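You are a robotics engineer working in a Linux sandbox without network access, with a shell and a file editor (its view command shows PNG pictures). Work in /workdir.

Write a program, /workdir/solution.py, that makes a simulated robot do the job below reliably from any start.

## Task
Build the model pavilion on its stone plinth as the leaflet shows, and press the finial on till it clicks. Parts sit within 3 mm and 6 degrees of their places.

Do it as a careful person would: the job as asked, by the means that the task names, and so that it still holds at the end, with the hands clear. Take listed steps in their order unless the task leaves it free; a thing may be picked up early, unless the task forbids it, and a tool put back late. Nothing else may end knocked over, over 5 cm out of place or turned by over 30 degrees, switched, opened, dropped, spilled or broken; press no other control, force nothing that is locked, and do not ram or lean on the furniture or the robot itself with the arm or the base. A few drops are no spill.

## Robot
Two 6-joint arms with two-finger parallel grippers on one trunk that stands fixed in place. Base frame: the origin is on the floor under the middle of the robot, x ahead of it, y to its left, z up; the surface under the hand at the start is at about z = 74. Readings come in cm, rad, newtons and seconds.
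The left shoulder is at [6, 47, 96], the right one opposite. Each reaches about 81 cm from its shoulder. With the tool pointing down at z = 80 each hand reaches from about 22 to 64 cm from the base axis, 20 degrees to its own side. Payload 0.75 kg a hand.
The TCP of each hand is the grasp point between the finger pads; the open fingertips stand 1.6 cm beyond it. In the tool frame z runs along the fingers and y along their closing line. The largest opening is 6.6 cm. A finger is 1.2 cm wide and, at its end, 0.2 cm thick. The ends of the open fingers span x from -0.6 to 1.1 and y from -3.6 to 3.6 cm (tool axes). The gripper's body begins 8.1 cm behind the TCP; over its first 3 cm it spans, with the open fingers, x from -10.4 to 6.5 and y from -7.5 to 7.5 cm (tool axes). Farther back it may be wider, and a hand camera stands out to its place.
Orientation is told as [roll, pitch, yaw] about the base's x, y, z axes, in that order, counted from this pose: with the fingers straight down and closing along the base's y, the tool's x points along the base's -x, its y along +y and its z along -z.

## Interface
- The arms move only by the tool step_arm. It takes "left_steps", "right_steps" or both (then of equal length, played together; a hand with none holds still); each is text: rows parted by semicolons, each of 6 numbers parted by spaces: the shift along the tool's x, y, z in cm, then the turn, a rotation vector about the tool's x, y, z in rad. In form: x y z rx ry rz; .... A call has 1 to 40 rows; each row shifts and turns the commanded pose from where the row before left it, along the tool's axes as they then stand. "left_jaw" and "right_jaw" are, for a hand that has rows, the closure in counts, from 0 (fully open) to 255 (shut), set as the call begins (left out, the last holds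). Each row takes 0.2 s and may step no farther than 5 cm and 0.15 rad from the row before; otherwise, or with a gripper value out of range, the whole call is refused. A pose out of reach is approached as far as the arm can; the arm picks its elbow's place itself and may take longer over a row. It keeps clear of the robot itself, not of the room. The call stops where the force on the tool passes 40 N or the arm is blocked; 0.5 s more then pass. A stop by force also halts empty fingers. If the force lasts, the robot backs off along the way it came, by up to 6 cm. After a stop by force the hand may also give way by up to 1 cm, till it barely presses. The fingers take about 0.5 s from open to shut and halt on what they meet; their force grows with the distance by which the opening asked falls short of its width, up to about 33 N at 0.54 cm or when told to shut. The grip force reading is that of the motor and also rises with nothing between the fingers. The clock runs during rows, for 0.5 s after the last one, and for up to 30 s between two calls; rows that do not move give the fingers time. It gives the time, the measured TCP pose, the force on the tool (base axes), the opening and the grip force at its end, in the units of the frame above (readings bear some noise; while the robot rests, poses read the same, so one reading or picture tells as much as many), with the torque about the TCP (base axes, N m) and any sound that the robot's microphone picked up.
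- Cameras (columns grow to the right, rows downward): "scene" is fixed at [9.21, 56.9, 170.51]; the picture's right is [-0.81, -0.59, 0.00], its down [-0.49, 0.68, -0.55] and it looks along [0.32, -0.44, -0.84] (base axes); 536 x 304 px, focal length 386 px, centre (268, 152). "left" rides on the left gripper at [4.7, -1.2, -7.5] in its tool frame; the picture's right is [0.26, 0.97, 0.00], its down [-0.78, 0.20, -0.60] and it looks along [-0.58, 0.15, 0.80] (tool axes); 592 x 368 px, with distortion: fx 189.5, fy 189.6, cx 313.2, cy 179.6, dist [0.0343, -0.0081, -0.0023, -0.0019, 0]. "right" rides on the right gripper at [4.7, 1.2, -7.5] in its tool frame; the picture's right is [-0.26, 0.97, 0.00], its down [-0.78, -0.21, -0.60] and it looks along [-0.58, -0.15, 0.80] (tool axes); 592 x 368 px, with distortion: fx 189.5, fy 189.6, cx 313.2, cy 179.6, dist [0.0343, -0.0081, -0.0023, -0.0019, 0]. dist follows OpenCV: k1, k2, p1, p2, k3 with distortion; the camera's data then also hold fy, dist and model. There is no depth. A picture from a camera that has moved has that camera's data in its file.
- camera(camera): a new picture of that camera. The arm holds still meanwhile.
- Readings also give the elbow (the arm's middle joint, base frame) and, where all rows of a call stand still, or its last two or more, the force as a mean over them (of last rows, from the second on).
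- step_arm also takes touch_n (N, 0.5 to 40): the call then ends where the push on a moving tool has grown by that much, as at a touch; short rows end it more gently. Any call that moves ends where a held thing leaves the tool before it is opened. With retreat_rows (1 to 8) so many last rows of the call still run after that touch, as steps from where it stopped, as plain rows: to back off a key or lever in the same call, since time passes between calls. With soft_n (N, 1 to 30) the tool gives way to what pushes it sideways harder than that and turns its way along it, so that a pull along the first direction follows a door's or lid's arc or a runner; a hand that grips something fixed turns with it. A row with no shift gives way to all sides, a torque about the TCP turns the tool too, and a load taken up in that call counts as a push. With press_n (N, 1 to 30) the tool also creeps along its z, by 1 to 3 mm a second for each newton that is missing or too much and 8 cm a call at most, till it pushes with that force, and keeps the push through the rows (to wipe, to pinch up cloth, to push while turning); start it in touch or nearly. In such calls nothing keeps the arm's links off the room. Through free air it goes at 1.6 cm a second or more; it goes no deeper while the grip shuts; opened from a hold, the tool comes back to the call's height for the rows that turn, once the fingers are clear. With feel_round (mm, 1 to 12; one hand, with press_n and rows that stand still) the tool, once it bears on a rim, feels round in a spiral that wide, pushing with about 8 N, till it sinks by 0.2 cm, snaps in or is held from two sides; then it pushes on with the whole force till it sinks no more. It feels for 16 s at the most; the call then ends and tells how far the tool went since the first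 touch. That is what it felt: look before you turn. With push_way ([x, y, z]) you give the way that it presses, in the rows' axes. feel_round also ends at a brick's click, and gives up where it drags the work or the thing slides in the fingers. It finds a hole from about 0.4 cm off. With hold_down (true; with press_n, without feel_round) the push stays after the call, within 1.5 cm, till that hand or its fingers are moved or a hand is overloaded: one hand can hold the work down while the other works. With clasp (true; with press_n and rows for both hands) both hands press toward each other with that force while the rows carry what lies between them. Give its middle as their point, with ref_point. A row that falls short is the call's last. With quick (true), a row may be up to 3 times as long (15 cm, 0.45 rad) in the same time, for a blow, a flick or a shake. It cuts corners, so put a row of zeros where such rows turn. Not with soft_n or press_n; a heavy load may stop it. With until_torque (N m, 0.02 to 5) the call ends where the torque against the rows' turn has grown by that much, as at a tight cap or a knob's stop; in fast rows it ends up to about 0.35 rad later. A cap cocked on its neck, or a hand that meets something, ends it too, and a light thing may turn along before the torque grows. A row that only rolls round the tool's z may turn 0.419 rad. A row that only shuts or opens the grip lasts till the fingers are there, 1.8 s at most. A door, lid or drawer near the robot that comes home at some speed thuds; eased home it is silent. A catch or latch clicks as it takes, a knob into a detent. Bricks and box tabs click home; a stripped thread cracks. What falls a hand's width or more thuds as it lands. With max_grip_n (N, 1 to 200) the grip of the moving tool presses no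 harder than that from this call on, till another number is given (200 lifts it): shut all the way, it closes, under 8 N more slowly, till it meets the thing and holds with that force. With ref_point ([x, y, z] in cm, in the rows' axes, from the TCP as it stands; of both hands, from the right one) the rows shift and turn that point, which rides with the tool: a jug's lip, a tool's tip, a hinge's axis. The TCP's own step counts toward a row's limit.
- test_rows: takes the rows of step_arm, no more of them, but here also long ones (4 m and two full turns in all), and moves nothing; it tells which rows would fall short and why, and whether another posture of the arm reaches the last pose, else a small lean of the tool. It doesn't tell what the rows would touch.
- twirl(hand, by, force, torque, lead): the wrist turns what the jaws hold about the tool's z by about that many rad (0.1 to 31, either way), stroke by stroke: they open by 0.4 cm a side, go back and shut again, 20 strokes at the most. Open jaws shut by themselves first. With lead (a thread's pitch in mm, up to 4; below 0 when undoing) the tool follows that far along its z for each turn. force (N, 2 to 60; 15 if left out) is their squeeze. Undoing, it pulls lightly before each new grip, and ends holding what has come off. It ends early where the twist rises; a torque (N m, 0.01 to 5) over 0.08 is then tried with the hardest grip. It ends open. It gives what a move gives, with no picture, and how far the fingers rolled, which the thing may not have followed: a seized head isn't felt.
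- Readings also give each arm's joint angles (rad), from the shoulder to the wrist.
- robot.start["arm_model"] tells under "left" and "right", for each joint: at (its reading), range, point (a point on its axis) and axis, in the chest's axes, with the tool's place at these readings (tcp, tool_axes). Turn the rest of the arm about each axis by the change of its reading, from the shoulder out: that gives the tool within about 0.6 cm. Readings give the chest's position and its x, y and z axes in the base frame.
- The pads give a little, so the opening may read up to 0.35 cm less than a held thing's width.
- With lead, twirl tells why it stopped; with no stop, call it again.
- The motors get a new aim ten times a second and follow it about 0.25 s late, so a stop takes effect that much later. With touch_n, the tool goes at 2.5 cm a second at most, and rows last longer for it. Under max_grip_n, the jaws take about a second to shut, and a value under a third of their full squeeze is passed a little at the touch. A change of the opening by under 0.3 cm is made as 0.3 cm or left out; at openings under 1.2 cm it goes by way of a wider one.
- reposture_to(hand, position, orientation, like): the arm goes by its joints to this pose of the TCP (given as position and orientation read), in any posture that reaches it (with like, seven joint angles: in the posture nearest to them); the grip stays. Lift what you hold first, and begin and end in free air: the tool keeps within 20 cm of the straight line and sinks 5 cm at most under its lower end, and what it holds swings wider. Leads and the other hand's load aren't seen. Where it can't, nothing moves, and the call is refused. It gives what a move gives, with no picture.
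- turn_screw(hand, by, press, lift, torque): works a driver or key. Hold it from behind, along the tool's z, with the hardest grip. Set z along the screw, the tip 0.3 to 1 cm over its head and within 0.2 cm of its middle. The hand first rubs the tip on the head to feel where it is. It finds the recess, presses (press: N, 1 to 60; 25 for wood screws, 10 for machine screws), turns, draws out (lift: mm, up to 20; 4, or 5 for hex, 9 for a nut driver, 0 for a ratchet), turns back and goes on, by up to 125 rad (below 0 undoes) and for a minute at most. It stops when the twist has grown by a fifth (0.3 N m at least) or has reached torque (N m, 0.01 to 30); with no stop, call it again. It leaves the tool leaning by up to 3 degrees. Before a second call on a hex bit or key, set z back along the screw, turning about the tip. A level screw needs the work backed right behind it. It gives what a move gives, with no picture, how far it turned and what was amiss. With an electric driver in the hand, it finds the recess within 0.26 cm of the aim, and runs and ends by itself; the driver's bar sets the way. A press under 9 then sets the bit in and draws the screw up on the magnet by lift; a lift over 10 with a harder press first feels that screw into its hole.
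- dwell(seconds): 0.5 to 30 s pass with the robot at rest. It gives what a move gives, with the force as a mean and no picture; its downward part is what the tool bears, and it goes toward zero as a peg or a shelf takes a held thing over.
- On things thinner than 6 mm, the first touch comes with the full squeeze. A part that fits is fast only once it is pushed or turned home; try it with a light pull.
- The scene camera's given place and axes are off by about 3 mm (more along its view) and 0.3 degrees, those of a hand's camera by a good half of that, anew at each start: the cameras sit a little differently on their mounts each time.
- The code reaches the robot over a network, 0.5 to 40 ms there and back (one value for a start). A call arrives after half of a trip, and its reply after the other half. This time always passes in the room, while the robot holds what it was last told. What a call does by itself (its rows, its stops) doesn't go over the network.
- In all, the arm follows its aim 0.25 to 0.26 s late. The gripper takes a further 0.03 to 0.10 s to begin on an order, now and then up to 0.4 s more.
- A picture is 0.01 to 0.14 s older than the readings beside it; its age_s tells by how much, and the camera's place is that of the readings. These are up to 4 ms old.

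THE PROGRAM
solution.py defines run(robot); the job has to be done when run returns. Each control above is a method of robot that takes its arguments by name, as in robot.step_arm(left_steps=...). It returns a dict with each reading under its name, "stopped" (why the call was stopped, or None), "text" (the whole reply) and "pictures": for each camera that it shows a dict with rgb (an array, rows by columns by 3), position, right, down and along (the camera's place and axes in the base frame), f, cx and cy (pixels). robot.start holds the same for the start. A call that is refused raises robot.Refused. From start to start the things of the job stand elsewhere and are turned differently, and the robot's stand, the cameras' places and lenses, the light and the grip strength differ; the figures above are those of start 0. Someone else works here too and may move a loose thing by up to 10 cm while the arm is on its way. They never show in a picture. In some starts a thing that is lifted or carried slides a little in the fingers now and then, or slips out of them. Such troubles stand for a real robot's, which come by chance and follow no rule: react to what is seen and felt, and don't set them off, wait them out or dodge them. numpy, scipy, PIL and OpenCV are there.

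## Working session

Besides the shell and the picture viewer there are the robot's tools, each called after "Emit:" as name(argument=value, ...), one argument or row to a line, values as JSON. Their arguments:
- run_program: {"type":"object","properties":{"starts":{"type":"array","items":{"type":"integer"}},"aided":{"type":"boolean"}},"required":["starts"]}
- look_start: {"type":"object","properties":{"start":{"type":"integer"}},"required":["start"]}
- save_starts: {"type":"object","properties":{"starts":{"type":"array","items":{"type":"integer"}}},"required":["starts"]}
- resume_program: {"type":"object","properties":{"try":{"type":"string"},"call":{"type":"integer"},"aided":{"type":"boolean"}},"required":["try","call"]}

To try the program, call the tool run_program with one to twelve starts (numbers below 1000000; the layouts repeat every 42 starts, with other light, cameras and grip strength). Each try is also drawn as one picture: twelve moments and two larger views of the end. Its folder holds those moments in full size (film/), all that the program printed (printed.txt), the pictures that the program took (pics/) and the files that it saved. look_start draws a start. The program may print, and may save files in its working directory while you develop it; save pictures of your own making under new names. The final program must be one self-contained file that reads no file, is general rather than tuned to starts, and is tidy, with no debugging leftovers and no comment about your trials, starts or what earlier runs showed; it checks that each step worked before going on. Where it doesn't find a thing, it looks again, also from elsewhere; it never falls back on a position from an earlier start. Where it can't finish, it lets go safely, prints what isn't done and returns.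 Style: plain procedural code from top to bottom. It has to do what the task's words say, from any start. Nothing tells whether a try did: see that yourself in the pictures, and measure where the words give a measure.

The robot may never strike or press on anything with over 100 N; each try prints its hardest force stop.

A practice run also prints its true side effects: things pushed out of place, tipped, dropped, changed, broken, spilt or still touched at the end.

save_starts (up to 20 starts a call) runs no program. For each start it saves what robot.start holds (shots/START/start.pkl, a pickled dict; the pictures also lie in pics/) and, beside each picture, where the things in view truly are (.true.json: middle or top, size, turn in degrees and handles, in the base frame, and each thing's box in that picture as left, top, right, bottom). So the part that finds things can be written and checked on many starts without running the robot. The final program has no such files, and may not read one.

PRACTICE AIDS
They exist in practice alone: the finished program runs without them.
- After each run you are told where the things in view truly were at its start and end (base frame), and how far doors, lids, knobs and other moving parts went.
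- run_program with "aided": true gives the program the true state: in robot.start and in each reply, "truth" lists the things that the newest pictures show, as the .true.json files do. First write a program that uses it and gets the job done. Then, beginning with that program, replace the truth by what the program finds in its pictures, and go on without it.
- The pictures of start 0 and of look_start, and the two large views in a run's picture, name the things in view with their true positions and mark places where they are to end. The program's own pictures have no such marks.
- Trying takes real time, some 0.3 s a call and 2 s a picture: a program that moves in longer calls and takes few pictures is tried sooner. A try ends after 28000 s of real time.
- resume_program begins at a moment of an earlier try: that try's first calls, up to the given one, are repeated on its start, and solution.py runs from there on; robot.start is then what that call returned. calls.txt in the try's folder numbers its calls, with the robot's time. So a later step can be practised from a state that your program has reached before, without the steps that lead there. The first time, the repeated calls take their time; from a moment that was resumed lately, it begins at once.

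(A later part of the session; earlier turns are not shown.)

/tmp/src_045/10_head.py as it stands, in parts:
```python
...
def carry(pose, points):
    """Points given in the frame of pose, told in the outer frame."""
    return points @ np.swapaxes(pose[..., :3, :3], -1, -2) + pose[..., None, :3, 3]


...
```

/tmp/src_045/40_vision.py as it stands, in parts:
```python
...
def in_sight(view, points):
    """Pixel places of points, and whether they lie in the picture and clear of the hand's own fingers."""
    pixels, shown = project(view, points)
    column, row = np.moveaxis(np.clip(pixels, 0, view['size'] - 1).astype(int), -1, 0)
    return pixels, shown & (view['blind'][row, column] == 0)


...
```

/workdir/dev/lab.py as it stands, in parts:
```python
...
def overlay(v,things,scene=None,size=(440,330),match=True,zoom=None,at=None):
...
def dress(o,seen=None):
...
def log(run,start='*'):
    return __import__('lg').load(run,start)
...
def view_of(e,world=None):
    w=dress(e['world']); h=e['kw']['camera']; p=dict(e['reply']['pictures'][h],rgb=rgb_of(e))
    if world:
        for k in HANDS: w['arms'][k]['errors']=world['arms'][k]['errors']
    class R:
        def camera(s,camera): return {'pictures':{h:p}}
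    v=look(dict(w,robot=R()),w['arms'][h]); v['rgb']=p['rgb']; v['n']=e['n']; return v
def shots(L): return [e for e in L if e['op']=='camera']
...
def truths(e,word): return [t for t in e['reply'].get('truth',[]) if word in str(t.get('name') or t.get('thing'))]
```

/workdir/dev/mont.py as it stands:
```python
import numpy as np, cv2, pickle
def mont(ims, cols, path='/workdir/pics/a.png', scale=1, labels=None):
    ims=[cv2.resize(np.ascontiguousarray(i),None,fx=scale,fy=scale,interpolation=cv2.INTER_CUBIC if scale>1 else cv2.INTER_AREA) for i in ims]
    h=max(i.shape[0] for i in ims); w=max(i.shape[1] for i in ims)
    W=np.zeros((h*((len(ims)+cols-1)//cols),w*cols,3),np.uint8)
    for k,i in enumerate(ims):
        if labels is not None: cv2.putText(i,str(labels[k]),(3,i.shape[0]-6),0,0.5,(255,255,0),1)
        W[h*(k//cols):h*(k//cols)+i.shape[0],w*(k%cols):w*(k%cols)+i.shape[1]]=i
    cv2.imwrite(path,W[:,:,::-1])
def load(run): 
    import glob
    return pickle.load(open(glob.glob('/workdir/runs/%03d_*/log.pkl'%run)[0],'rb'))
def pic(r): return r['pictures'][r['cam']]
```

```bash
cd /workdir/src && cat 60_search.py
```

```text
# ---------------------------------------------------------------- finding things

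CELL = 0.5
WORKTOP = np.array([[14, -72, TABLE_Z + 0.25], [92, 68, TABLE_Z + 8]])
ERROR_SPREAD = np.repeat([0.03, 0.03, 0.17, 0.003, 0.5, 0.01], 3)
VIEW_SLACK = np.repeat([0.08, 0.003], 3)
ON_TABLE = np.diag([1, 1, 0, 0, 0, 0.15])
TUMBLED = np.diag([0.7, 0.7, 0.7, 0.2, 0.2, 0.2])
YAWS = spin(Z, np.radians(np.arange(0, 360, 7.5)))
SHOWS_TOO = {'red': ('railing', 'column', 'lantern', 'large roof', 'small roof'),
             'green': ('beam', 'large roof', 'small roof'), 'yellow': ('large roof', 'small roof', 'finial'),
             'stone': ('plinth', 'table', 'lantern'), 'gold': ('beam', 'large roof', 'small roof')}


def colour_volume(views, bounds, masked=(), known=()):
    """For a grid of points: how much of each colour the views show there, beside masked things and before known ones."""
    axes = [np.arange(low, high, CELL) for low, high in bounds.T]
    total = np.zeros((len(views[0]['maps']), *map(len, axes)), np.float32)
    weights = np.full_like(total[0], 0.8 if known else 0.1)
    for view in views:
        view = dict(view, blind=view['blind'] | silhouette(view, masked))
        shadowed = dict(view, blind=silhouette(view, known))
        for level, z in enumerate(axes[2]):
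            sheet = np.stack(np.meshgrid(*axes[:2], z, indexing='ij'), -1)[:, :, 0]
            pixels, shown = in_sight(view, sheet)
            if known:
                doubtful = shown & ~in_sight(shadowed, sheet)[1]
                shown[doubtful] = first_hits(view['pose'][:3, 3], sheet[doubtful], known)[0] > 1
            weight = shown * 1500 / ((sheet - view['pose'][:3, 3]) ** 2 + 100).sum(-1)
            total[..., level] += np.stack([sample(colour_map, pixels) for colour_map in view['maps']]) * weight
            weights[..., level] += weight
    return {'values': total / weights, 'low': bounds[0]}


def stands_clear(kind, pose, known, overlap):
    """Whether no more of a thing than the share overlap lies within known things."""
    room = gaps(carry(pose, np.vstack([SHAPES[kind]['middle'], SHAPES[kind]['probes']])), known)
    return room[0] > 0.7 - overlap and (room < 0).mean() < overlap


def main_colour(kind):
    return [body['colour'] for body in SHAPES[kind]['solids'] if body['colour'] != 'tan'][-1]


def depth_in(kind, points):
    """How far points lie within the part of a kind that has its main colour."""
    return -np.min([body_gaps(body, points) for body in SHAPES[kind]['solids'] if body['colour'] == main_colour(kind)], 0)


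def colour_marks(kind, rest):
    """The points that should and should not have a kind's main colour when it lies on the table in this pose."""
    corners = carry(rest, SHAPES[kind]['points'])
    cloud = np.random.default_rng(0).uniform(corners.min(0), np.minimum(corners.max(0), TABLE_Z + 7), (2000, 3))
    within = cloud[depth_in(kind, carry(inverse(rest), cloud)) > 0.1][:80]
    if kind == 'leaflet':
        return carry(inverse(rest), within), np.array([[x, 2 if abs(x) > 22 else -3, 0.3] for x in np.arange(-27, 28, 1.5)])
    footprint = ConvexHull((corners[:, None, :2] + circle(1.1, 8)).reshape(-1, 2))
    border = footprint.points[np.r_[footprint.vertices, footprint.vertices[0]]]
    way = np.r_[0, np.cumsum(length(np.diff(border, axis=0)))]
    beside = np.stack([np.interp(np.linspace(0, way[-1], 36), way, axis) for axis in border.T], 1)
    return carry(inverse(rest), within), carry(inverse(rest), at_height(beside, within[:, 2].mean()))


def likeliest(volume, kind, seeds, trials):
    """Poses, the best first, that match the colours: each trial, a pose with its marks, is tried at each seed cell."""
    values = volume['values'][COLOURS.index(main_colour(kind))]
    strides = np.array(values.strides) // values.itemsize

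    def colour_at(pose, points):
        offsets = (carry(pose, points) / CELL).round().astype(int) @ strides
        return values.take((seeds @ strides)[:, None] + offsets, mode='clip').mean(1)

    scores = np.array([colour_at(pose, within) - 0.8 * colour_at(pose, beside) for pose, within, beside in trials])
    which, score = scores.argmax(0), scores.max(0)
    while score.max(initial=0) > 0.1:
        best = score.argmax()
        yield shift(volume['low'] + seeds[best] * CELL) @ trials[which[best]][0]
        score[length(seeds - seeds[best]) * CELL < (0.8 if seeds[:, 2].any() else 2)] = 0


def proposals(volume, kind, turns, known, count):
    """The poses on the table, clear of known things, in which a kind best matches the colours."""
    side = int(SHAPES[kind]['radius']) + 1
    from_above = volume['values'][COLOURS.index(main_colour(kind)), :, :, :8].max(2)
    seeds = np.argwhere(cv2.blur(from_above, (side, side))[..., None] > 0.08)
    trials = []
    for rest in rests(kind, turns):
        marks = colour_marks(kind, rest)
        trials += [(shift(-volume['low'] * Z) @ yaw @ rest, *marks) for yaw in YAWS if kind != 'leaflet' or yaw[0, 1] > 0.7]
    poses = likeliest(volume, kind, seeds[(seeds % (3 if kind == 'leaflet' else 1) == 0).all(1)], trials)
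    return list(itertools.islice((pose for pose in poses if stands_clear(kind, pose, known, 0.1)), count))


def tumbled_proposals(volume, kind, known, count):
    """The poses, at any height and turned any way, in which a kind best matches the colours."""
    middle, radius = SHAPES[kind]['middle'], SHAPES[kind]['radius']
    cloud = middle + np.random.default_rng(0).uniform(-1, 1, (40000, 3)) * (radius + 1)
    depth = depth_in(kind, cloud)
    marks = cloud[depth > 0.1][:70], cloud[np.abs(depth + 0.8) < 0.2][:70]
    blurred = uniform_filter(volume['values'][COLOURS.index(main_colour(kind))] ** 2, 3 + 2 * int(radius / 3))
    seeds = np.transpose(np.unravel_index(blurred.argsort(None)[-500:], blurred.shape))
    turns = random_turns(5000, np.random.default_rng(0)) @ shift(-middle)
    poses = likeliest(volume, kind, seeds, [(turn, *marks) for turn in turns])
    return list(itertools.islice((pose for pose in poses if stands_clear(kind, pose, known + [ROOM], 0.55)), count))


def shaded_proposals(views, plinth, count):
    """The poses on the plinth in which the outline of the model's table, of the same stone, best follows changes of shade."""
    upright, lying, overturned = rests('table', RESTING['table'])
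    poses = shift(plinth['pose'][:3, 3] + (2.4 - TABLE_Z) * Z) @ [upright, overturned, *YAWS[::2] @ lying]
    offsets = at_height(np.mgrid[-8:8:0.35, -8:8:0.35].reshape(2, -1).T, 0) @ plinth['pose'][:3, :3].T
    scores = np.zeros((len(poses), len(offsets)))
    for view in nearest_views(views, plinth, 6):
        shade = cv2.GaussianBlur(np.log(view['light'].sum(2, np.float32) + 650), (0, 0), 1.2)
        slopes = np.uint8(255 * ramp(np.dstack(np.gradient(shade)[::-1]), -0.3, 0.3))
        for pose, score in zip(poses, scores):
            edges = outline(view, table := make_thing('table', pose), [table])
            if len(edges['points']):
                pixels, shown = in_sight(view, edges['points'] + offsets[:, None])
                slope = sample(slopes, pixels) - 0.5
                across, whole = dot(slope, edges['normals']) ** 2, dot(slope, slope)
                score += (shown * (2 * across - whole) / (whole + 0.003)).mean(1)
    return [shift(offsets[scores[k].argmax()]) @ poses[k] for k in np.argsort(-scores.max(1))[:count]]


def nearest_views(views, thing, count=4):
    def worth(view):
        shown = in_sight(view, carry(thing['pose'], thing['shape']['probes']))[1].mean()
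        return shown / length(middle_of(thing) - view['pose'][:3, 3])
    return [dict(view) for view in sorted(views, key=worth, reverse=True)[:count]]


def look_alikes(kind, pose):
    """The poses in which a kind looks nearly as it does in this one, and lies as low."""
    poses = pose @ LOOK_ALIKES.get(kind, [UPRIGHT])
    lowest = carry(poses, SHAPES[kind]['points'])[..., 2].min(1)
    return shift(np.outer(lowest[0] - lowest, Z)) @ poses


def blocked_view(views, thing, known):
    """How much of a thing's colour the views show where its openings should be."""
    kind, pose = thing['kind'], thing['pose']
    points, sides = carry(pose, OPENINGS[kind][:, 0]), OPENINGS[kind][:, 1] @ pose[:3, :3].T
    total, weights = 0.5e-6, 1e-6
    for view in views:
        eye = view['pose'][:3, 3]
        pixels, shown = in_sight(view, points)
        shown &= first_hits(eye, points, known + view['blockers'])[0] > 1
        shown &= np.isinf(first_hits(eye, points - 0.2 * pose[:3, 2], [thing] * (kind == 'beam'))[0])
        weight = shown * (np.maximum(dot(eye - points, sides), 0) / length(eye - points) ** 2) ** 2
        total += sample(view['maps'][COLOURS.index(main_colour(kind))], pixels[None])[0] @ weight
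        weights += weight.sum()
    return total / weights


def fitted(views, kind, pose, known, slack):
    """A thing fitted from this pose, the share of it that agrees with the views, and its merit among look-alikes."""
    thing = make_thing(kind, pose)
    near = nearest_views(views, thing)
    fit(near, [([thing], slack)], known + [thing], (24, 24, 16, 11) * ('roof' in kind) + (7, 5, 3, 2), VIEW_SLACK)
    good, count = tally(near, [thing], known + [thing])
    share, merit = good / max(count, 12), 2 * good - count
    if kind in OPENINGS:
        likely = 0.09 * pose[2, 2] + (0.1 if slack is TUMBLED else 0.25) * pose[2, 2] ** 2
        merit = 0.5 * share + likely - blocked_view(views, thing, known)
    return thing, share, merit


def best_match(views, kind, poses, known, astray):
    """Fits a kind from each of these poses; gives the thing that agrees best with the views, and how well.

    A thing that has gone astray may lie any way up, and on other things.
    """
    best = None, 0.0
    for pose in poses:
        if astray:
            pose = fitted(views, kind, pose, known, TUMBLED)[0]['pose']
        alikes = look_alikes(kind, pose) if astray or kind in ('plinth', 'beam', 'finial') else [pose]
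        thing, share, _ = max((fitted(views, kind, alike, known, TUMBLED if astray else ON_TABLE) for alike in alikes),
                              key=lambda trial: trial[2])
        if share > best[1] and stands_clear(kind, thing['pose'], known + [ROOM] * astray, 0.55 if astray else 0.1):
            best = thing, share
        if best[1] > (0.75 if astray else 0.6):
            break
    return best


def calibrate(world, views, things, slack, view_slack):
    """Fits the errors of both arms, so that their readings tell where the views were truly taken."""
    _, information = fit(views, [([thing], slack) for thing in things], world['things'], (4, 3, 2), view_slack)
    count = 6 * len(things)
    scale = np.tile(view_slack, len(views))
    prior = np.r_[np.ones(count), np.full(len(scale), 1e-3)]
    doubt = inverse(information + np.diag(prior))
    view_doubt = 4 * doubt[count:, count:] * np.outer(scale, scale) + np.diag(np.tile(VIEW_SLACK / 4, len(views)) ** 2)
    weight = np.linalg.cholesky(inverse(view_doubt)).T

    def view_steps(scaled):
        errors = dict(zip(HANDS, scaled.reshape(2, -1) * ERROR_SPREAD))
        return np.concatenate([difference(camera_pose(view['hand'], errors[view['hand']], view['joints']), view['pose'])
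                               for view in views])

    start = np.concatenate([world['arms'][hand]['errors'] / ERROR_SPREAD for hand in HANDS])
    best = least_squares(lambda scaled: np.r_[scaled, weight @ view_steps(scaled)], start, method='lm', ftol=1e-4).x
    for hand, scaled in zip(HANDS, best.reshape(2, -1)):
        world['arms'][hand]['errors'] = scaled * ERROR_SPREAD
    steps = view_steps(best)
    for view, step in zip(views, steps.reshape(-1, 6)):
        view['pose'] = nudged(view['pose'], step)
    following = doubt[:count, count:] @ np.linalg.solve(doubt[count:, count:], steps / scale)
    for thing, step in zip(things, following.reshape(-1, 6)):
        thing['pose'] = nudged(thing['pose'], slack @ step)


def plinth_in(view, guess):
    """The plinth as one view shows it, whatever is amiss with the view's pose, and how well it agrees."""
    best = None, 0.0
    if in_sight(view, carry(guess, SHAPES['plinth']['probes']))[1].mean() < 0.5:
        return best
    for pose in proposals(colour_volume([view], around(guess[:3, 3], 22, 2.6)), 'plinth', [UPRIGHT], [], 3) + [guess]:
        plinth = make_thing('plinth', max(pose @ LOOK_ALIKES['plinth'], key=lambda each: each[:3, 0] @ guess[:3, 0]))
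        fit([view], [([plinth], np.diag([2, 2, 2, 0.06, 0.06, 0.15]))], [plinth], (16, 12, 9, 6, 4, 3, 2), np.zeros(6))
        share = agreement([view], plinth, [plinth], least=200)
        if share > best[1]:
            best = plinth, share
        if share > 0.8:
            break
    return best


def around(place, reach, height):
    """The bounds of the space over the table near a place."""
    return np.c_[np.clip([place[:2] - reach, place[:2] + reach], *WORKTOP[:, :2]), WORKTOP[0, 2] + [0, height]]


def overview(world, offset):
    """Views from high up over the whole table."""
    views = []
    for hand, arm in world['arms'].items():
        if arm['held']:
            continue
        for heading, reach, tilt, twist in ((-0.1, 38, 0, -1.4), (0.4, 43, 0, -0.9), (0.8, 48, 0.05, -0.8),
                                            (0.55, 50, 0.1, 0.4), (0.75, 36, -0.1, 0.8)):
            joints = backward(spin(Z, -SIDE[hand] * (heading + offset)) @ shift([reach, 0, 9])
                              @ spin(Y, np.pi - tilt) @ spin(Z, -SIDE[hand] * twist))
            if travel(world, arm, joints, WIDE_OPEN):
                views.append(look(world, arm))
    return views


def views_around(world, arm, target, count, near, far):
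    """Views of a place from postures that differ as much as may be."""
    postures = vantages(world, arm, target, near, far, [ROOM] + world['things'])
    chosen = [arm['joints']]
    for _ in range(min(count, len(postures))):
        apart = length((postures[:, None] - chosen) * [4, 2, 1.5, 1, 1, 0.6]).min(1)
        chosen.append(postures[apart.argmax()])
    return [look(world, arm) for joints in sorted(chosen[1:], key=lambda joints: joints[5])
            if travel(world, arm, joints, WIDE_OPEN)]


def calibrate_on_plinth(world, views):
    """Finds the plinth and calibrates both arms on views of it, which are added to views."""
    volume = colour_volume(views, WORKTOP)
    world['things'] = [make_thing('unseen', np.eye(4))]
    world['things'] += [make_thing('leaflet', pose) for pose in proposals(volume, 'leaflet', [UPRIGHT], [], 1)]
    for pose in proposals(volume, 'plinth', [UPRIGHT], [], 4):
        plinth, share = max((plinth_in(view, guess) for view in nearest_views(views, make_thing('plinth', pose), 2)
                             for guess in pose @ LOOK_ALIKES['plinth']), key=lambda sighting: sighting[1])
        if share > 0.7:
            break
    else:
        return None
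    plinth['pose'] = shift([*plinth['pose'][:2, 3], TABLE_Z]) @ spin(Z, yaw_of(plinth['pose']))
    for hand in HANDS[::-1]:
        park(world, world['arms'][OTHER[hand]])
        views += views_around(world, world['arms'][hand], middle_of(plinth), 5, 22, 34)
    sound = []
    for view in views:
        seen, share = plinth_in(view, plinth['pose'])
        if share > 0.72:
            view['pose'] = plinth['pose'] @ inverse(seen['pose']) @ view['pose']
            sound.append(view)
    if min(sum(view['hand'] == hand for view in sound) for hand in HANDS) < 4:
        return None
    world['things'] = [plinth]
    for _ in range(2):
        calibrate(world, sound, [plinth], 2 * ON_TABLE, 10 * VIEW_SLACK)
    for view in views:
        view['pose'] = camera_pose(view['hand'], world['arms'][view['hand']]['errors'], view['joints'])
    return plinth if min(agreement([view], plinth, [plinth]) for view in sound) > 0.5 else None


def survey(world, offset):
    """Calibrates the arms and finds the things on the table; tells whether the calibration is sound."""
    for arm in world['arms'].values():
        arm['errors'] = np.zeros(len(ERROR_SPREAD))
    views = overview(world, offset)
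    plinth = world['plinth'] = calibrate_on_plinth(world, views)
    if plinth is None:
        return False
    plinth.update(site='plinth', place=UPRIGHT, seen=UPRIGHT)
    volume = colour_volume(views, WORKTOP)
    things, world['lost'] = world['things'], []
    for kind in ('leaflet', 'rackful', 'large roof', 'small roof', 'lantern', 'table', *['beam'] * 4, 'finial'):
        if kind == 'finial':
            volume = colour_volume(views, WORKTOP, things)
        poses = proposals(volume, kind, RESTING[kind][:2 if kind == 'finial' else 1], things, 4)
        thing, share = best_match(views, kind, poses, things, False)
        if share < (0.01 if kind == 'leaflet' else 0.3):
            if kind in ('leaflet', 'rackful'):
                return False
            world['lost'].append(make_thing(kind, poses[0] if poses else plinth['pose']))
        elif kind == 'rackful':
            things += [dict(make_thing(name, thing['pose'] @ place), site='rack', place=place)
                       for name, place in [('rack', UPRIGHT)] + IN_RACK]
        else:
            things.append(thing)
    calibrate(world, views, [thing for thing in things if thing['kind'] not in ('leaflet', 'rack')],
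              0.3 * ON_TABLE, 3 * VIEW_SLACK)
    world['front'] = min(carry(thing['pose'], thing['shape']['points'])[:, 0].min() for thing in things)
    return True


def find_in(views, lost, known, reach):
    """The thing within reach of where a lost one was last that is most like it, and how well it agrees."""
    kind, last = lost['kind'], middle_of(lost)
    masked = [thing for thing in known if thing['kind'] in ('leaflet', *SHOWS_TOO[main_colour(kind)])]
    volume = colour_volume(views, around(last, reach, max(10, last[2] - TABLE_Z + 3) if reach < 20 else 8), masked, known)
    poses = [lost['pose']] + proposals(volume, kind, RESTING[kind], known, 3)
    if kind == 'table':
        poses += [pose for base in known if base['kind'] == 'plinth' for pose in shaded_proposals(views, base, 4)]
    if kind == 'plinth':
        return best_match(views, kind, poses, known, False)
    return best_match(views, kind, poses + tumbled_proposals(volume, kind, known, 6), known, True)


def close_views(world, place, near, far):
    """Views of a place by each hand that is free."""
    return [view for arm in world['arms'].values() if not arm['held']
            for view in views_around(world, arm, place, 3, near, far)]


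def seek(world, lost):
    """Looks for a lost thing, first near where it was last and then all over the table; tells whether it is found."""
    known = world['things']
    views = close_views(world, (middle_of(lost) + TABLE_Z * Z) * [1, 1, 0.5], 22, 32)
    thing, share = find_in(views, lost, known, 18) if views else (None, 0)
    if share < 0.5:
        views += overview(world, world['random'].uniform(-0.1, 0.15))
        thing, share = find_in(views, lost, known, 200)
    if thing:
        world['things'] = known + [thing]
        views += close_views(world, middle_of(thing), 14, 21)
        thing, share = find_in(nearest_views(views, thing, 8), thing, known, 12)
    world['things'] = known
    if share < 0.42:
        return False
    lost.update(pose=thing['pose'], confirmed=length(middle_of(thing) - middle_of(lost)) < 0.7)
    world['lost'], world['things'] = without(world['lost'], lost), known + [lost]
    return True
```

```bash
cd /workdir/dev && sed -n 140,170p lab.py; cat > /tmp/q.py <<'E'
exec(open('lab.py').read())
L=log('045',149)
S=shots(L)
for e in S:
    if e['n']<600:
        t=truths(e,'beam')
        w=[np.round(x['pose'][:3,3],1).tolist() for x in e['world']['things'] if x['kind']=='beam' and x['pose'][0,3]<38]
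        print(e['n'],str(t)[:600],w)
E
python3 /tmp/q.py 2>&1 | cut -c1-420 | awk 'NR<8 || NR%9==0' | tail -22
```

```text
    w['robot']=R(); return w,[w['arms'][e['kw']['camera']] for e in S]
def fixed_places(w):
    for t in w['things']:
        if t.get('site')=='plinth' and t['kind'] in ('large roof','lantern','small roof'):
            t['place']=t['place'].copy(); t['place'][2,3]={'large roof':11.9,'lantern':16.3,'small roof':19.4}[t['kind']]
    return w
def spied(f,*a):
    V=[]; _l=G['look']
    def look(w,a):
        v=_l(w,a); V.append(v); return v
    G['look']=look
    try: r=f(*a)
    finally: G['look']=_l
    return r,V
def truths(e,word): return [t for t in e['reply'].get('truth',[]) if word in str(t.get('name') or t.get('thing'))]
5 [] []
8 [] []
11 [] []
14 [] []
17 [] []
22 [] []
25 [] []
31 [] []
61 [] []
104 [] [[30.0, 35.2, 74.0]]
144 [] [[30.0, 35.2, 74.0]]
183 [] [[30.0, 35.2, 74.0]]
215 [] [[30.0, 35.2, 74.0]]
268 [] [[30.0, 35.2, 74.0]]
296 [] [[30.0, 35.2, 74.0]]
337 [] [[30.0, 35.2, 74.0]]
385 [] [[30.0, 35.2, 74.0]]
414 [] [[30.0, 35.2, 74.0]]
465 [] [[30.0, 35.2, 74.0]]
499 [] [[30.0, 35.2, 74.0]]
537 [] [[30.0, 35.2, 74.0]]
590 [] [[36.5, 11.1, 87.9]]
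```

```bash
cd /workdir/dev && python3 show.py 045:149 beam big full post 5 8 11 14 524 581 >/dev/null; ls ../shots | tr '\n' ' '; python3 - <<'E'
import json,glob
for f in glob.glob('/workdir/shots/23/pics/*scene*.true.json'):
    d=json.load(open(f))
    for t in (d if isinstance(d,list) else d.get('things',d)):
        if 'beam' in str(t): print(t)
E
```

```text
0 1 10 11 12 13 14 15 16 17 18 19 2 20 21 22 23 24 25 26 27 28 29 3 30 31 32 33 34 35 36 37 38 39 4 5 6 7 8 9 Traceback (most recent call last):
  File "/workdir/dev/show.py", line 18, in <module>
    part=min([t for t in w['things'] if kind in(None,t['kind'])],key=lambda t:length(middle_of(t)-carry(v['pose'],np.array([[0,-3,10.]]))[0]))
ValueError: min() iterable argument is empty
```

View /workdir/pics/a.png

```text
The path /workdir/pics/a.png does not exist. Please provide a valid path.
```

```bash
cd /workdir/dev && cat > /tmp/q.py <<'E'
exec(open('lab.py').read())
L=log('045',149)
S=shots(L)
ims=[]
for e in S:
    if 66<e['n']<=581:
        w=dress(e['world'])
        b=[x for x in w['things'] if x['kind']=='beam' and x['pose'][0,3]<38 and x['pose'][1,3]>30]
        if not b: continue
        v=view_of(e)
        if in_sight(v,carry(b[0]['pose'],b[0]['shape']['probes']))[1].mean()>0.7 or e['n']==581:
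            im=overlay(v,b,w['things'],size=(296,220),zoom=2.0)
            cv2.putText(im,str(e['n']),(4,14),0,0.5,(255,255,0)); ims.append(im)
print(len(ims))
ims=ims[:4]+ims[-8:]
while len(ims)%4: ims.append(ims[0]*0)
cv2.imwrite('/workdir/pics/a.png',np.vstack([np.hstack(ims[i:i+4]) for i in range(0,len(ims),4)])[...,::-1])
E
python3 /tmp/q.py; ls ../shots/23/pics; head -c 600 ../shots/23/pics/*scene*.true.json
```

```text
34
000_left.json
000_left.png
000_right.json
000_right.png
000_scene.json
000_scene.pnghead: cannot open '../shots/23/pics/*scene*.true.json' for reading: No such file or directory
```

View /workdir/pics/a.png

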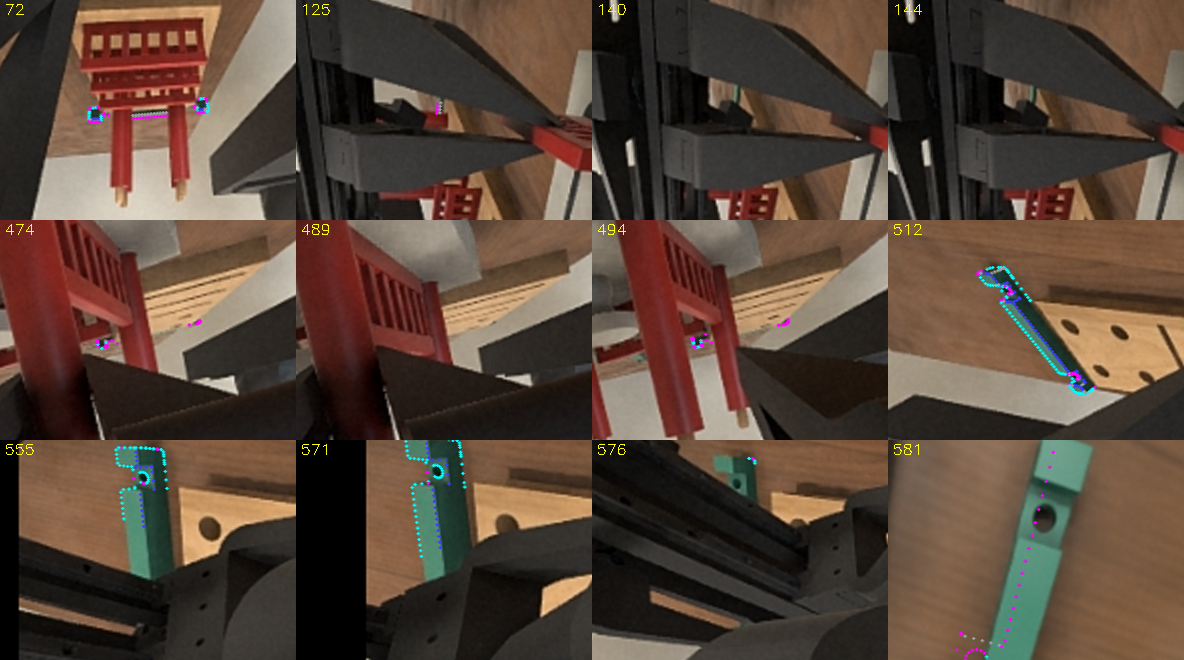

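```bash
cd /workdir/dev && cat shares.py; time python3 shares.py 034 035 036 037 041 042 045 2>&1 | cut -c1-260
```

```text
exec(open('lab.py').read())
import collections
D=collections.defaultdict(list)
for run in sys.argv[1:]:
  for d in sorted(glob.glob('/workdir/runs/%s_start*'%run)):
    st=int(d.split('start')[-1]); L=log(run,st)
    for i,e in enumerate(L):
        if e['op']!='fit': continue
        m=re.match(r'measure\[(\d+)\] -> \[(.*?)\]',L[i+1].get('text',''))
        sh=np.array(m[2].split(),float)
        if len(sh)!=2: continue
        w=e['world']; p=w['things'][e['part']]; held=any(a['held'] is p for a in w['arms'].values())
        D[(p['kind']+('^' if p['kind']=='beam' and p['pose'][2,2]<0 else ''),held)].append((sh[0],'%s:%d:%d'%(run,st,e['n'])))
for k in sorted(D):
    v=sorted(D[k]); print(k,len(v),np.percentile([x[0] for x in v],[10,25,50]).round(2),' '.join('%.2f@%s'%x for x in v[:4]))
('beam', False) 179 [0.62 0.74 0.91] 0.00@035:38:694 0.00@045:153:543 0.12@041:100:1351 0.28@034:25:571
('beam', True) 229 [0.35 0.57 0.76] 0.09@041:100:1471 0.09@041:100:1480 0.12@041:100:1489 0.13@041:94:845
('beam^', False) 193 [0.68 0.83 0.94] 0.00@035:35:800 0.00@036:53:721 0.00@037:56:780 0.00@041:94:911
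('beam^', True) 245 [0.46 0.75 0.85] 0.08@041:110:826 0.25@041:97:840 0.28@045:148:903 0.29@041:86:878
('column', False) 317 [0.73 0.78 0.85] 0.39@041:102:587 0.41@037:60:543 0.58@035:38:514 0.58@045:143:498
('column', True) 354 [0.65 0.74 0.8 ] 0.44@045:143:507 0.50@041:105:708 0.52@036:49:526 0.52@042:129:524
('finial', False) 85 [0.87 0.94 0.98] 0.00@034:23:1056 0.31@035:10:1305 0.46@037:61:1268 0.65@041:103:1241
('finial', True) 85 [0.77 0.81 0.9 ] 0.32@037:61:1260 0.38@034:25:1038 0.38@034:25:1052 0.41@034:25:1023
('lantern', False) 77 [0.63 0.68 0.77] 0.49@034:24:1182 0.51@045:155:942 0.52@036:47:874 0.55@037:79:1196
('lantern', True) 73 [0.53 0.62 0.77] 0.34@045:153:974 0.37@035:31:1006 0.37@045:141:1009 0.43@034:25:923
('large roof', False) 79 [0.73 0.83 0.87] 0.01@041:105:1134 0.02@037:52:1273 0.53@036:53:880 0.63@045:148:1013
('large roof', True) 73 [0.6  0.67 0.76] 0.40@045:158:838 0.52@035:39:934 0.55@035:10:1183 0.56@035:32:869
('plinth', False) 98 [0.82 0.89 0.97] 0.17@037:60:70 0.19@037:61:71 0.68@042:100:100 0.70@037:58:107
('railing', False) 242 [0.54 0.64 0.76] 0.27@037:51:232 0.30@037:51:184 0.32@042:129:255 0.35@037:79:362
('railing', True) 313 [0.67 0.77 0.87] 0.39@036:49:203 0.43@037:55:208 0.46@036:46:190 0.47@042:86:313
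('small roof', False) 77 [0.69 0.74 0.82] 0.00@035:32:942 0.58@034:24:1228 0.58@041:105:1297 0.59@045:148:1140
('small roof', True) 76 [0.5  0.58 0.71] 0.11@045:148:1149 0.38@045:158:972 0.43@041:94:1343 0.46@041:97:1188
('table', False) 101 [0.28 0.64 0.8 ] 0.00@034:28:69 0.00@036:19:104 0.00@036:45:69 0.00@041:93:138
('table', True) 84 [0.5  0.64 0.76] 0.17@042:131:78 0.24@036:50:79 0.29@042:134:80 0.40@034:25:79
real	0m24.230s
user	0m15.195s
sys	0m6.881s
```

```bash
cd /workdir/src && cat 80_steps.py
```

```text
# ---------------------------------------------------------------- seating a part

def slots(kind, support, places, depth, reach, *leeways, inset=0.0):
    """The places on the plinth that one of the leaflet's steps fills.

    A part goes depth into its support, and its fit reaches out by reach. A leeway tells by how much it may
    miss along x, along y and in turn as it passes the rim. A part with two leeways goes in one end after
    the other, each aimed inset toward the middle.
    """
    return [{'kind': kind, 'support': support, 'place': place, 'depth': depth, 'reach': reach,
             'leeways': np.array(leeways), 'inset': inset} for place in places]


STEPS = [
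    slots('table', 'plinth', shift([1.6 * Z]), 0.8, 0, (0.055, 0.055, 9)),
    slots('railing', 'plinth', spin(Z, QUARTER * np.array([0, 1, 3])) @ shift([0, BAY, 1.6]), 0.8, 4.2,
          (0.2, 0.04, 0.03), (0.1, 0.15, 0.06), inset=0.25),
    slots('column', 'plinth', shift(at_height(CORNERS, 1.0)), 1.4, 0, (0.045, 0.045, 9)),
    slots('beam', 'column', shift([[0, y, 11.2] for y in (-BAY, BAY)]), 1.3, BAY, (0.1, 0.1, 0.018)),
    slots('beam', 'beam', shift([[x, 0, 12.6] for x in (-BAY, BAY)]) @ spin(Z, QUARTER) @ OVERTURNED, 0.7, BAY,
          (0.045, 0.12, 0.015), (0.045, 0.15, 0.04)),
    slots('large roof', 'beam', shift([11.9 * Z]), 0.7, 4.6, (0.07, 0.07, 0.015)),
    slots('lantern', 'large roof', shift([16.3 * Z]), 0.8, 2.1, (0.045, 0.045, 0.02)),
    slots('small roof', 'lantern', shift([19.4 * Z]), 0.7, 1.7, (0.05, 0.05, 0.025)),
    slots('finial', 'small roof', shift([23.9 * Z]), 0.9, 0, (0.06, 0.06, 9)),
]
DIP = 0.6
SUNK = 0.63
HOME = 0.3


def supports_of(world, slot, place):
    return [thing for thing in on_site(world, 'plinth')
            if thing['kind'] == slot['support'] and length(thing['place'][:2, 3] - place[:2, 3]) < 9]


def goal_of(world, slot, point=np.zeros(3)):
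    """The pose that a point of a part has in its slot, going by where the tops of its supports have been seen."""
    base, place = world['plinth']['pose'], slot['place'] @ shift(point)
    meant, seen = [], []
    for thing in supports_of(world, slot, place):
        points = thing['shape']['points']
        top = points[points[:, 2] > points[:, 2].max() - 0.01]
        meant += list(carry(base @ thing['place'], top))
        seen += list(carry(thing['pose'], top))
    meant_middle, seen_middle = np.mean(meant, 0), np.mean(seen, 0)
    turn = np.angle(np.vdot((meant - meant_middle) @ [1, 1j, 0], (seen - seen_middle) @ [1, 1j, 0]))
    return shift(seen_middle) @ spin(Z, turn) @ shift(-meant_middle) @ base @ place


def lean_under(world, slot):
    """How far the supports of a slot have been seen to stand off their places, as far as a loose fit can undo that."""
    offset = np.mean([thing['seen'] - thing['place'] for thing in supports_of(world, slot, slot['place'])], 0)
    return np.clip((world['plinth']['pose'] @ offset)[:2, 3], -0.15, 0.15) * (slot['kind'] != 'finial')


def turned_to(world, slot, part):
    """A slot, in that of its symmetries which is nearest to how a part stands."""
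    places = slot['place'] @ symmetries(part['kind'])
    return dict(slot, place=places[((world['plinth']['pose'] @ places)[:, :3, 0] @ part['pose'][:3, 0]).argmax()])


def height_over(world, slot, part):
    """How far the highest side of a part's fit stands over its slot; infinite where it is not over it."""
    goal = goal_of(world, turned_to(world, slot, part))
    miss = difference(part['pose'], goal)
    tilt = abs(goal[:3, 1] @ miss[3:]) if part['kind'] in ('railing', 'beam') else length(miss[3:5])
    note('  height', miss[2] + tilt * slot['reach'], miss * [10, 10, 10, 1000, 1000, 1000]) if length(miss) < 3 else 0
    swung = abs(miss[5]) * BAY * (part['kind'] == 'beam')
    over = length(miss[:2]) + swung < 0.6 and miss[2] > -0.7 and length(miss[3:]) < 0.2
    return miss[2] + tilt * slot['reach'] if over else np.inf


def is_home(world, slot, part):
    """Whether a part sits in its slot. Less is allowed a long part, whose one end may still lie on the rim."""
    if part['kind'] == 'finial':
        return 'clicked' in part
    return height_over(world, slot, part) <= (0.18 if part['kind'] in ('railing', 'beam') else HOME)


def entries(world, arm, slot):
    """The points of a held part that have yet to pass the rim, in turn, each with its goal and leeway."""
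    part, depth, reach = arm['held'], slot['depth'], slot['reach']
    if len(slot['leeways']) == 1:
        sunk = height_over(world, slot, part) < SUNK * depth
        return [] if sunk else [(np.zeros(3), goal_of(world, slot), slot['leeways'][0])]
    upright = np.sign(slot['place'][2, 2])
    ends = {side: np.array([side * reach, 0, 2 * depth * (upright < 0)]) for side in (1, -1)}
    goals = {side: goal_of(world, slot, end - side * slot['inset'] * X) for side, end in ends.items()}
    misses = {side: (part['pose'] @ shift(end) - goals[side])[:3, 3] for side, end in ends.items()}
    sunk = [side for side, miss in misses.items() if -1 < miss[2] < SUNK * depth and length(miss[:2]) < 0.6]
    pad, camera = carry(inverse(arm['grip']), np.array([PAD, CAMERA_MOUNT[arm['hand']][:3, 3]]))[:, 0]
    lowest = min(ends, key=lambda side: misses[side][2])
    first = lowest if misses[lowest][2] < depth - 0.15 else np.sign(-pad if abs(pad) > 1.7 else camera + 1.5)
    skew = np.cross(goals[1][:3, 0], unit((goals[1] - goals[-1])[:3, 3]))[2]
    slant = spin(Z, upright * skew) @ spin(Y, upright * first * DIP / (2 * reach))
    return [(ends[side], goals[side] @ slant, leeway)
            for side, leeway in zip((first, -first), slot['leeways']) if side not in sunk]


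def hovering(world, arm, slot, gap):
    """The tool's pose in which the point of its part that goes in next is a gap over the rim."""
    point, goal, _ = entries(world, arm, slot)[0]
    return shift((slot['depth'] + gap) * Z) @ goal @ shift(-point) @ inverse(arm['grip'])


def approach(world, arm, slot):
    """Brings a held part high over its slot, and down to the rim on the side with most room; tells whether it is there."""
    things = without(surroundings(world, arm), *supports_of(world, slot, slot['place']))
    asides = shift(at_height(np.vstack([circle(radius, 8) for radius in (0, 0.8, 1.6)]), 0))
    joints = joints_for(arm, asides[:, None] @ [hovering(world, arm, slot, gap) for gap in (0.8, 2.5, 4, 5.5)])
    levels = np.isfinite(strain(joints, GRACE)).cumprod(1).sum(1)
    best = (arm_room(arm, joints[:, 0], things, 1.5) + 10 * (levels > 1)).argmax()
    return (travel(world, arm, joints[best, max(levels[best] - 1, 1)]) and grip_unchanged(world, arm)
            and all(glide(world, arm, asides[best] @ hovering(world, arm, slot, gap), 0.3 * gap) for gap in (3, 1)))


def watch(world, worker, tool, group, slot):
    """Brings the other hand's camera to where it best shows a part at its slot, out of the worker's way to a tool pose."""
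    watcher, part = other_arm(world, worker), group[0][0]
    groups = [group] + site_groups(world, 'plinth')
    things = surroundings(world, watcher) + arm_things(worker, joints_for(worker, tool))
    things += hand_things(tool @ BACKED_OFF, WIDE_OPEN) + hand_things(shift(3 * Z) @ tool, worker['width'])
    own = view_from(world, worker, worker['joints'])
    postures = np.vstack([vantages(world, watcher, part['pose'][:3, 3], near, 1.4 * near, things)[:12]
                          for near in (11, 15, 21, 29)])[:32]
    rows = []
    for point in np.outer([1, -1], slot['reach'] * X):
        goal = goal_of(world, slot, point)
        supports = [freedom(thing, groups, goal[:3, 3]) for thing in supports_of(world, slot, slot['place'] @ shift(point))]
        rows += list(weighing(goal, slot['leeways'][0], 0.5, 1).T @ (freedom(part, groups, goal[:3, 3]) - np.mean(supports, 0)))
    rows = np.pad(rows, ((0, 0), (0, 12)))

    def doubt(joints):
        _, information = fit([dict(own), view_from(world, watcher, joints)], groups, world['things'], (0,), 4 * VIEW_SLACK)
        return np.trace(rows @ np.linalg.solve(information + np.eye(len(information)), rows.T))

    return any(travel(world, watcher, joints, WIDE_OPEN, alone=False) for joints in sorted(postures, key=doubt)[:4])


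def sight(world, group, least=0.3):
    """Measures a part and the pavilion with both hands' cameras; tells whether both show, the part by least or more."""
    shares = measure(world, list(world['arms'].values()), [group] + site_groups(world, 'plinth'), 4 * VIEW_SLACK)
    if shares[1:].max() < 0.35 and len(on_site(world, 'plinth')) == 1:
        lose(world, world['plinth'])
    return shares[0] > least and shares[1:].max() >= 0.35


def weighing(goal, leeway, height, tilt):
    """The matrix that weighs the six figures of a miss at goal: the less leeway, the more."""
    weights = [0.05 / leeway[0], 0.05 / leeway[1], height, tilt, tilt, 0.05 / leeway[2]]
    return np.kron(np.eye(2), spin(Z, yaw_of(goal))[:3, :3]) * weights


def lower(world, arm, frame, goal, leeway, rim_height, floor, lean=np.zeros(2)):
    """Lowers a frame riding on the tool in small steps to floor over its goal, and past the rim only while in line.

    Past the rim, the play in the fit is used to make up for lean. It ends early where the part is held up,
    and on top of the columns, which give way, also where it sinks much less than it is told to.
    """
    friction = friction_of(arm)
    miss = difference(goal, tool_pose(arm) @ frame)
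    waited = stalled = behind = 0
    for count in range(30):
        over, off = -miss[2] - rim_height, miss @ weighing(goal, leeway, 0, 0)
        if -miss[2] < floor or stalled >= (3 if over < 0.15 else 5) or (behind > 0.55 and goal[2, 3] > TABLE_Z + 10):
            break
        if over > 0.15 and not stalled:
            friction = friction_of(arm)
        allowed = 0.05 + 0.003 * waited
        descend = over < -0.15 or length(off) < allowed + 0.1 * max(over - 0.15, 0) + 0.04 * (over < 0.05)
        step = miss * [0.8, 0.8, 0, 0.5, 0.5, 0.8]
        if over < -0.15:
            step = 0.5 * step - np.r_[0.7 * lean, np.clip(-miss[2] - floor + 0.05, 0.15, 0.3), 0, 0, 0]
            creep(world, arm, frame, step, np.eye(6)[:, :3])
        elif over > 0.15 and (count == 0 or abs(off[5]) > allowed or (not descend and waited % 5 == 4)):
            descend = False
            poise(world, arm, frame, step, weighing(goal, leeway, 0.1, 1))
        else:
            step[2] = -0.17 if descend else np.clip(0.25 - over, -0.17, 0.2)
            creep(world, arm, frame, step, weighing(goal, leeway, 1 if descend else 0.3 if over > 0.1 else 0.7, 0))
        note('  lower', miss @ weighing(goal, [0.005, 0.005, 5e-5], 10, 1000), descend, stalled)
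        before, miss = miss, difference(goal, tool_pose(arm) @ frame)
        waited += not descend
        sunk = miss[2] - before[2]
        stalled = 0 if sunk > 0.04 else stalled + (1 if descend else 0.5 * (step[2] < -0.1))
        behind = max(behind - step[2] - sunk, 0) * (over < 0.15)
    ease_off(world, arm, friction)


def line_up(world, arm, slot):
    """Brings a held part over its slot: only a little up from a rim that it has just missed, else clear of it."""
    point, goal, _ = entries(world, arm, slot)[0]
    miss = difference(arm['held']['pose'] @ shift(point), goal)
    if miss[2] < slot['depth'] + 0.45:
        if miss[2] > 0 and length(miss[:2]) < 0.5 and length(miss[3:]) < 0.12:
            return glide(world, arm, hovering(world, arm, slot, 0.3), 0.18)
        glide(world, arm, shift((slot['depth'] + 0.8 - miss[2]) * Z) @ tool_pose(arm))
    return glide(world, arm, hovering(world, arm, slot, 0.7), 0.3)


def lay_in(world, arm, slot, point, goal, leeway):
    """Brings down the second end of a held part; a railing is slid against the far end of its slot for that."""
    frame = arm['grip'] @ shift(point)
    if slot['kind'] == 'railing':
        way = -np.sign(point[0]) * goal[:3, 0]
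        slide = max(way @ (goal - tool_pose(arm) @ frame)[:3, 3], 0.15) * way
        shove(world, arm, frame, slide - np.outer([0.05, 0.05, 0.05, 0.3, 0.6, 0.6], Z),
              2.5 * way - np.outer([0, 0, 0, 1, 4, 4], Z))
    else:
        lower(world, arm, frame, goal, leeway, slot['depth'], 0.06)


def insert(world, arm, slot):
    """Works a held part into its slot, end by end and with a look after each move; tells whether it may be let go.

    What stays on the rim is raised and tried again, aimed off by a growing scatter.
    """
    part, misses, lowered, laid = arm['held'], 0, False, 0
    for _ in range(18):
        if 'clicked' in part or not sight(world, in_hand(arm), 0.42 if part['kind'] == 'finial' else 0.3):
            break
        ways = entries(world, arm, slot)
        begun = len(ways) < len(slot['leeways'])
        if not ways or (begun and laid == 2):
            return True
        point, goal, leeway = ways[0]
        miss = difference(goal, part['pose'] @ shift(point))
        note('  insert', len(ways), lowered, point[0], miss @ weighing(goal, [0.005, 0.005, 5e-5], 10, 1000))
        laid = laid + 1 if begun else 0
        if begun:
            lay_in(world, arm, slot, point, goal, leeway)
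        elif lowered and misses == 4:
            break
        elif lowered or length(miss * [1, 1, 0, 8, 8, 5]) > 0.4:
            misses, lowered = misses + lowered, False
            line_up(world, arm, slot)
        else:
            aside = shift(world['random'].normal(0, min(0.012 * misses, 0.05), 3) * [1, 1, 0])
            floor = slot['depth'] - 0.36 if ways[1:] else 0.06
            lower(world, arm, arm['grip'] @ shift(point), aside @ goal, leeway, slot['depth'], floor, lean_under(world, slot))
            lowered = True
    return 'clicked' in part


def check(world, part, slot):
    """Looks where a part that is free of the hands has come to rest; where it does not show, it counts as lost."""
    part['pose'] = nudged(part['pose'], 0.5 * difference(goal_of(world, slot), part['pose']))
    if not (sight(world, ([part], LET_GO)) or 'clicked' in part):
        lose(world, part)


def astride(world, slot):
    """Where an upper beam is set down first: beside the lower ones' notches.

    That is on their inner side if it can be pushed from there, since a load on the outer side tips them up.
    """
    inner = min(1, -1, key=lambda side: length((slot['place'] @ shift(side * Y))[:2, 3]))
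    handy = poke_costs(world, shift(slot['depth'] * Z) @ goal_of(world, slot) @ flank(0, inner)).min() < 1.2
    return dict(slot, place=shift(slot['depth'] * Z) @ slot['place'] @ shift(0.55 * (inner if handy else -inner) * Y))


def seat(world, arm, slot):
    """Puts a held part into its slot; once it is in, lets go and looks how it sits."""
    part, aim = arm['held'], astride(world, slot) if slot['kind'] == slot['support'] else slot
    if not (approach(world, arm, aim) and watch(world, arm, goal_of(world, aim) @ inverse(arm['grip']), in_hand(arm), aim)):
        return
    if not insert(world, arm, aim):
        for rise in slot['depth'] + 0.8, 3.5 * (slot['support'] == 'plinth'):
            glide(world, arm, shift(rise * Z) @ tool_pose(arm))
        return
    if part['kind'] == 'finial':
        bear_on(world, arm, arm['grip'], -Z, 1.2)
    let_go(world, arm, arm['width'] + 1.7)
    part['nudges'] = 0
    check(world, part, aim)


# ---------------------------------------------------------------- pushing with the fingertips

READY = shift(-0.6 * X)
PUSH_HEIGHT = 0.8


def poke_costs(world, touch):
    """For each arm and poke: the cost of making ready to push at this pose, along its x."""
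    things = [ROOM] + without(world['things'], *(arm['held'] for arm in world['arms'].values()))
    return np.array([tool_costs(world['arms'][hand], touch @ READY @ pokes(), 0, things) for hand in HANDS])


def flank(along, side):
    """The pose, in a beam's frame, at which it is pushed from one side."""
    return shift([along, 0.8 * side, PUSH_HEIGHT]) @ spin(Z, -QUARTER * side)


def touch_for(world, slot, part):
    """The pose, in its own frame, at which a beam or railing on its slot's rim has to be pushed; None if that cannot help."""
    if part['kind'] not in ('railing', 'beam') or part['pose'][2, 2] * slot['place'][2, 2] < 0.95:
        return None
    ends = np.outer([1, -1], slot['reach'] * X) + PUSH_HEIGHT * Z
    misses = np.array([(inverse(goal_of(world, slot, end)) @ part['pose'] @ shift(end))[:3, 3] for end in ends])
    heights = np.abs(misses[:, 2]) / slot['depth']
    high, raised = heights.argmax(), heights > 0.5 * heights.max()
    if np.abs(misses).max() > 2 or (heights.min() > 0.7 and slot['kind'] != slot['support']):
        return None
    if part['kind'] == 'railing' or heights[high] > 1.5:
        side = np.sign(ends[high, 0] if part['kind'] == 'railing' else misses[high, 0])
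        return shift([side * part['shape']['points'][:, 0].max(), 0, PUSH_HEIGHT]) @ spin(Z, QUARTER * (1 + side))
    return flank(0.5 * ends[raised, 0].mean(), np.sign(misses[raised, 1].mean()))


def nudge(world, part, slot):
    """Pushes a part that lies on its slot's rim so that it drops in; tells whether there was a way to try."""
    slot = turned_to(world, slot, part)
    touch = touch_for(world, slot, part)
    part['nudges'] = part.get('nudges', 0) + (touch is not None)
    if touch is None or part['nudges'] > 6:
        return False
    costs = poke_costs(world, part['pose'] @ touch)
    which, best = np.unravel_index((costs + world['random'].uniform(0, 0.1, costs.shape)).argmin(), costs.shape)
    arm, ready, group = world['arms'][HANDS[which]], touch @ READY @ pokes()[best], ([part], LET_GO)
    if np.isinf(costs.min()) or not travel(world, arm, joints_for(arm, part['pose'] @ ready @ BACKED_OFF), 0):
        return False
    if not (watch(world, arm, part['pose'] @ ready, group, slot) and sight(world, group)):
        lose(world, part)
    elif not is_home(world, slot, part):
        tool, way = part['pose'] @ ready, (part['pose'] @ touch)[:3, 0]
        if come_up(world, arm, tool):
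            distance = way @ (goal_of(world, slot) @ touch @ pokes()[best] - tool_pose(arm))[:3, 3] + 0.35
            note('  nudge', touch[:3, 3], touch[:3, 0], distance)
            shove(world, arm, FINGERTIP, np.outer(np.linspace(0.3, distance, 8), way), np.zeros(3))
        back_off(world, arm, tool)
        check(world, part, slot)
    return True


def strokes_on(part):
    """Ways to shift a lying part: the fingertips' start, their stroke, how far they are pressed down, and the pose left.

    They push square to its sides or, pressed on the top of a flat part, drag it toward a shoulder.
    """
    points, middle = carry(part['pose'], part['shape']['points']), middle_of(part)
    box = at_height(cv2.boxPoints(cv2.minAreaRect(np.float32(points[:, :2]))), max(points[:, 2].min(), TABLE_Z) + 0.35)

    def pose_after(place, way, distance):
        lever = np.cross(place - middle, way)[2]
        turn = distance * lever / (lever ** 2 + part['shape']['radius'] ** 2 / 3)
        return shift(middle + (distance - turn * lever) * way) @ spin(Z, turn) @ shift(-middle) @ part['pose']

    for k, distance in itertools.product(range(4), (2, 3.5, 5)):
        side, inward, height = box[k - 1] - box[k], unit(box[k - 2] - box[k - 1]), np.ptp(points[:, 2])
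        for share, lead in itertools.product((0.1, 0.3, 0.5, 0.7, 0.9) if length(side) > 6 else (0.5,), (1.2, 2.2)):
            place = box[k] + share * side
            yield place - lead * inward, (distance + 0.8) * inward, 0, pose_after(place, inward, distance)
        for shoulder in SHOULDER.values() if height < 1.9 else ():
            place = box[k] + side / 2 + 1.2 * inward + height * Z
            way = unit((shoulder - place) * [1, 1, 0])
            yield place - 0.3 * way, distance * way, 1.6, pose_after(place, way, 0.8 * distance)


def awkwardness(world, part, pose):
    """How hard a part would be to take in this pose; where it could not be taken, the nearer and freer the better."""
    grasps = symmetries(part['kind'])[:, None] @ grasps_of(part['kind'])
    others, probes = without(world['things'], part), carry(pose, part['shape']['probes'])
    costs = [hold_costs(arm, part['kind'], pose, grasps, [ROOM] + others, GRACE) for arm in world['arms'].values()]
    ease = np.exp(-np.array(costs)).sum() + 1e-3
    return cdist(probes, list(SHOULDER.values())).min() / 3 - np.log(ease) - 5 * gaps(probes, others, 0.6).min()


def rake(world, part):
    """Shifts a part that no hand can grip toward where that is easier; tells whether there was a way to try."""
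    others, leans = [ROOM] + without(world['things'], part), spin(Y, QUARTER) @ pokes()[::3]
    present, least, best = awkwardness(world, part, part['pose']), np.inf, None
    ways = [(awkwardness(world, part, pose) + world['random'].uniform(0, 0.5), *way) for *way, pose in strokes_on(part)]
    for cost, start, stroke, depth in sorted(ways, key=lambda way: way[0]):
        for arm in world['arms'].values() if cost < min(least, present + 0.25) else ():
            tools = shift(start) @ leans
            costs = cost + np.maximum(tool_costs(arm, tools, 0, others + [part]), tool_costs(arm, shift(stroke) @ tools, 0, others))
            if costs.min() < least:
                least, best = costs.min(), (arm, inverse(part['pose']) @ tools[costs.argmin()], stroke, depth)
    if best is None:
        return False
    arm, ready, stroke, depth = best
    note('  rake', least, present, (ready @ FINGERTIP)[:3, 3], stroke, depth, (part['pose'] @ ready)[:3, 2])
    if reach_for(world, arm, part, ready):
        if come_up(world, arm, part['pose'] @ ready, 0):
            for share in 0, 1:
                glide(world, arm, shift(share * stroke - depth * Z) @ part['pose'] @ ready, 0.5 + 2 * depth)
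        back_off(world, arm, tool_pose(arm))
        lose(world, part)
    return True


def pull_plinth(world, arm, way, distance):
    """Pinches the plinth by the wall beside a railing's slot and pulls; gives the shift that this has made."""
    plinth, opening = world['plinth'], 3.2
    walls = np.array([slot['place'] @ shift([x, 1.75, 0.8]) for slot in STEPS[1] for x in (-2.6, 0, 2.6)])
    frames = np.array([shift(PAD) @ spin(Y, tilt) @ spin(Z, turn)
                       for tilt in np.radians(np.arange(130, 231, 5)) for turn in (0, np.pi)])
    costs = tool_costs(arm, plinth['pose'] @ walls[:, None] @ inverse(frames), opening, [ROOM] + without(world['things'], plinth))
    costs += 0.15 * np.abs(np.cross(walls[:, :3, 3] @ plinth['pose'][:3, :3].T, way)[:, 2:])
    where, how = np.unravel_index(costs.argmin(), costs.shape)
    grasp, groups = walls[where] @ inverse(frames[how]), [([plinth], ON_TABLE)]
    note('  wall', costs.min(), where, 130 + 5 * (how // 2) - 180)
    if not (np.isfinite(costs.min()) and travel(world, arm, joints_for(arm, plinth['pose'] @ grasp @ BACKED_OFF), WIDE_OPEN)
            and still_there(world, arm, groups)):
        return np.zeros(3)
    before = plinth['pose']
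    if come_up(world, arm, shift(1.3 * Z) @ before @ grasp, opening):
        lower(world, arm, frames[how], before @ walls[where], (0.5, 0.08, 0.1), 0.8, 0.2)
        play(world, arm, [], 5, 0)
        if abs(arm['width'] + PAD_GIVE - 2.35) < 0.3:
            held = inverse(tool_pose(arm)) @ before
            bear_on(world, arm, frames[how], way, distance)
            plinth['pose'] = shift((tool_pose(arm) @ held - before)[:3, 3] * [1, 1, 0]) @ before
        play(world, arm, [], 3, arm['width'] + 0.35)
    back_off(world, arm, tool_pose(arm))
    still_there(world, arm, groups)
    return (plinth['pose'] - before)[:3, 3]
```

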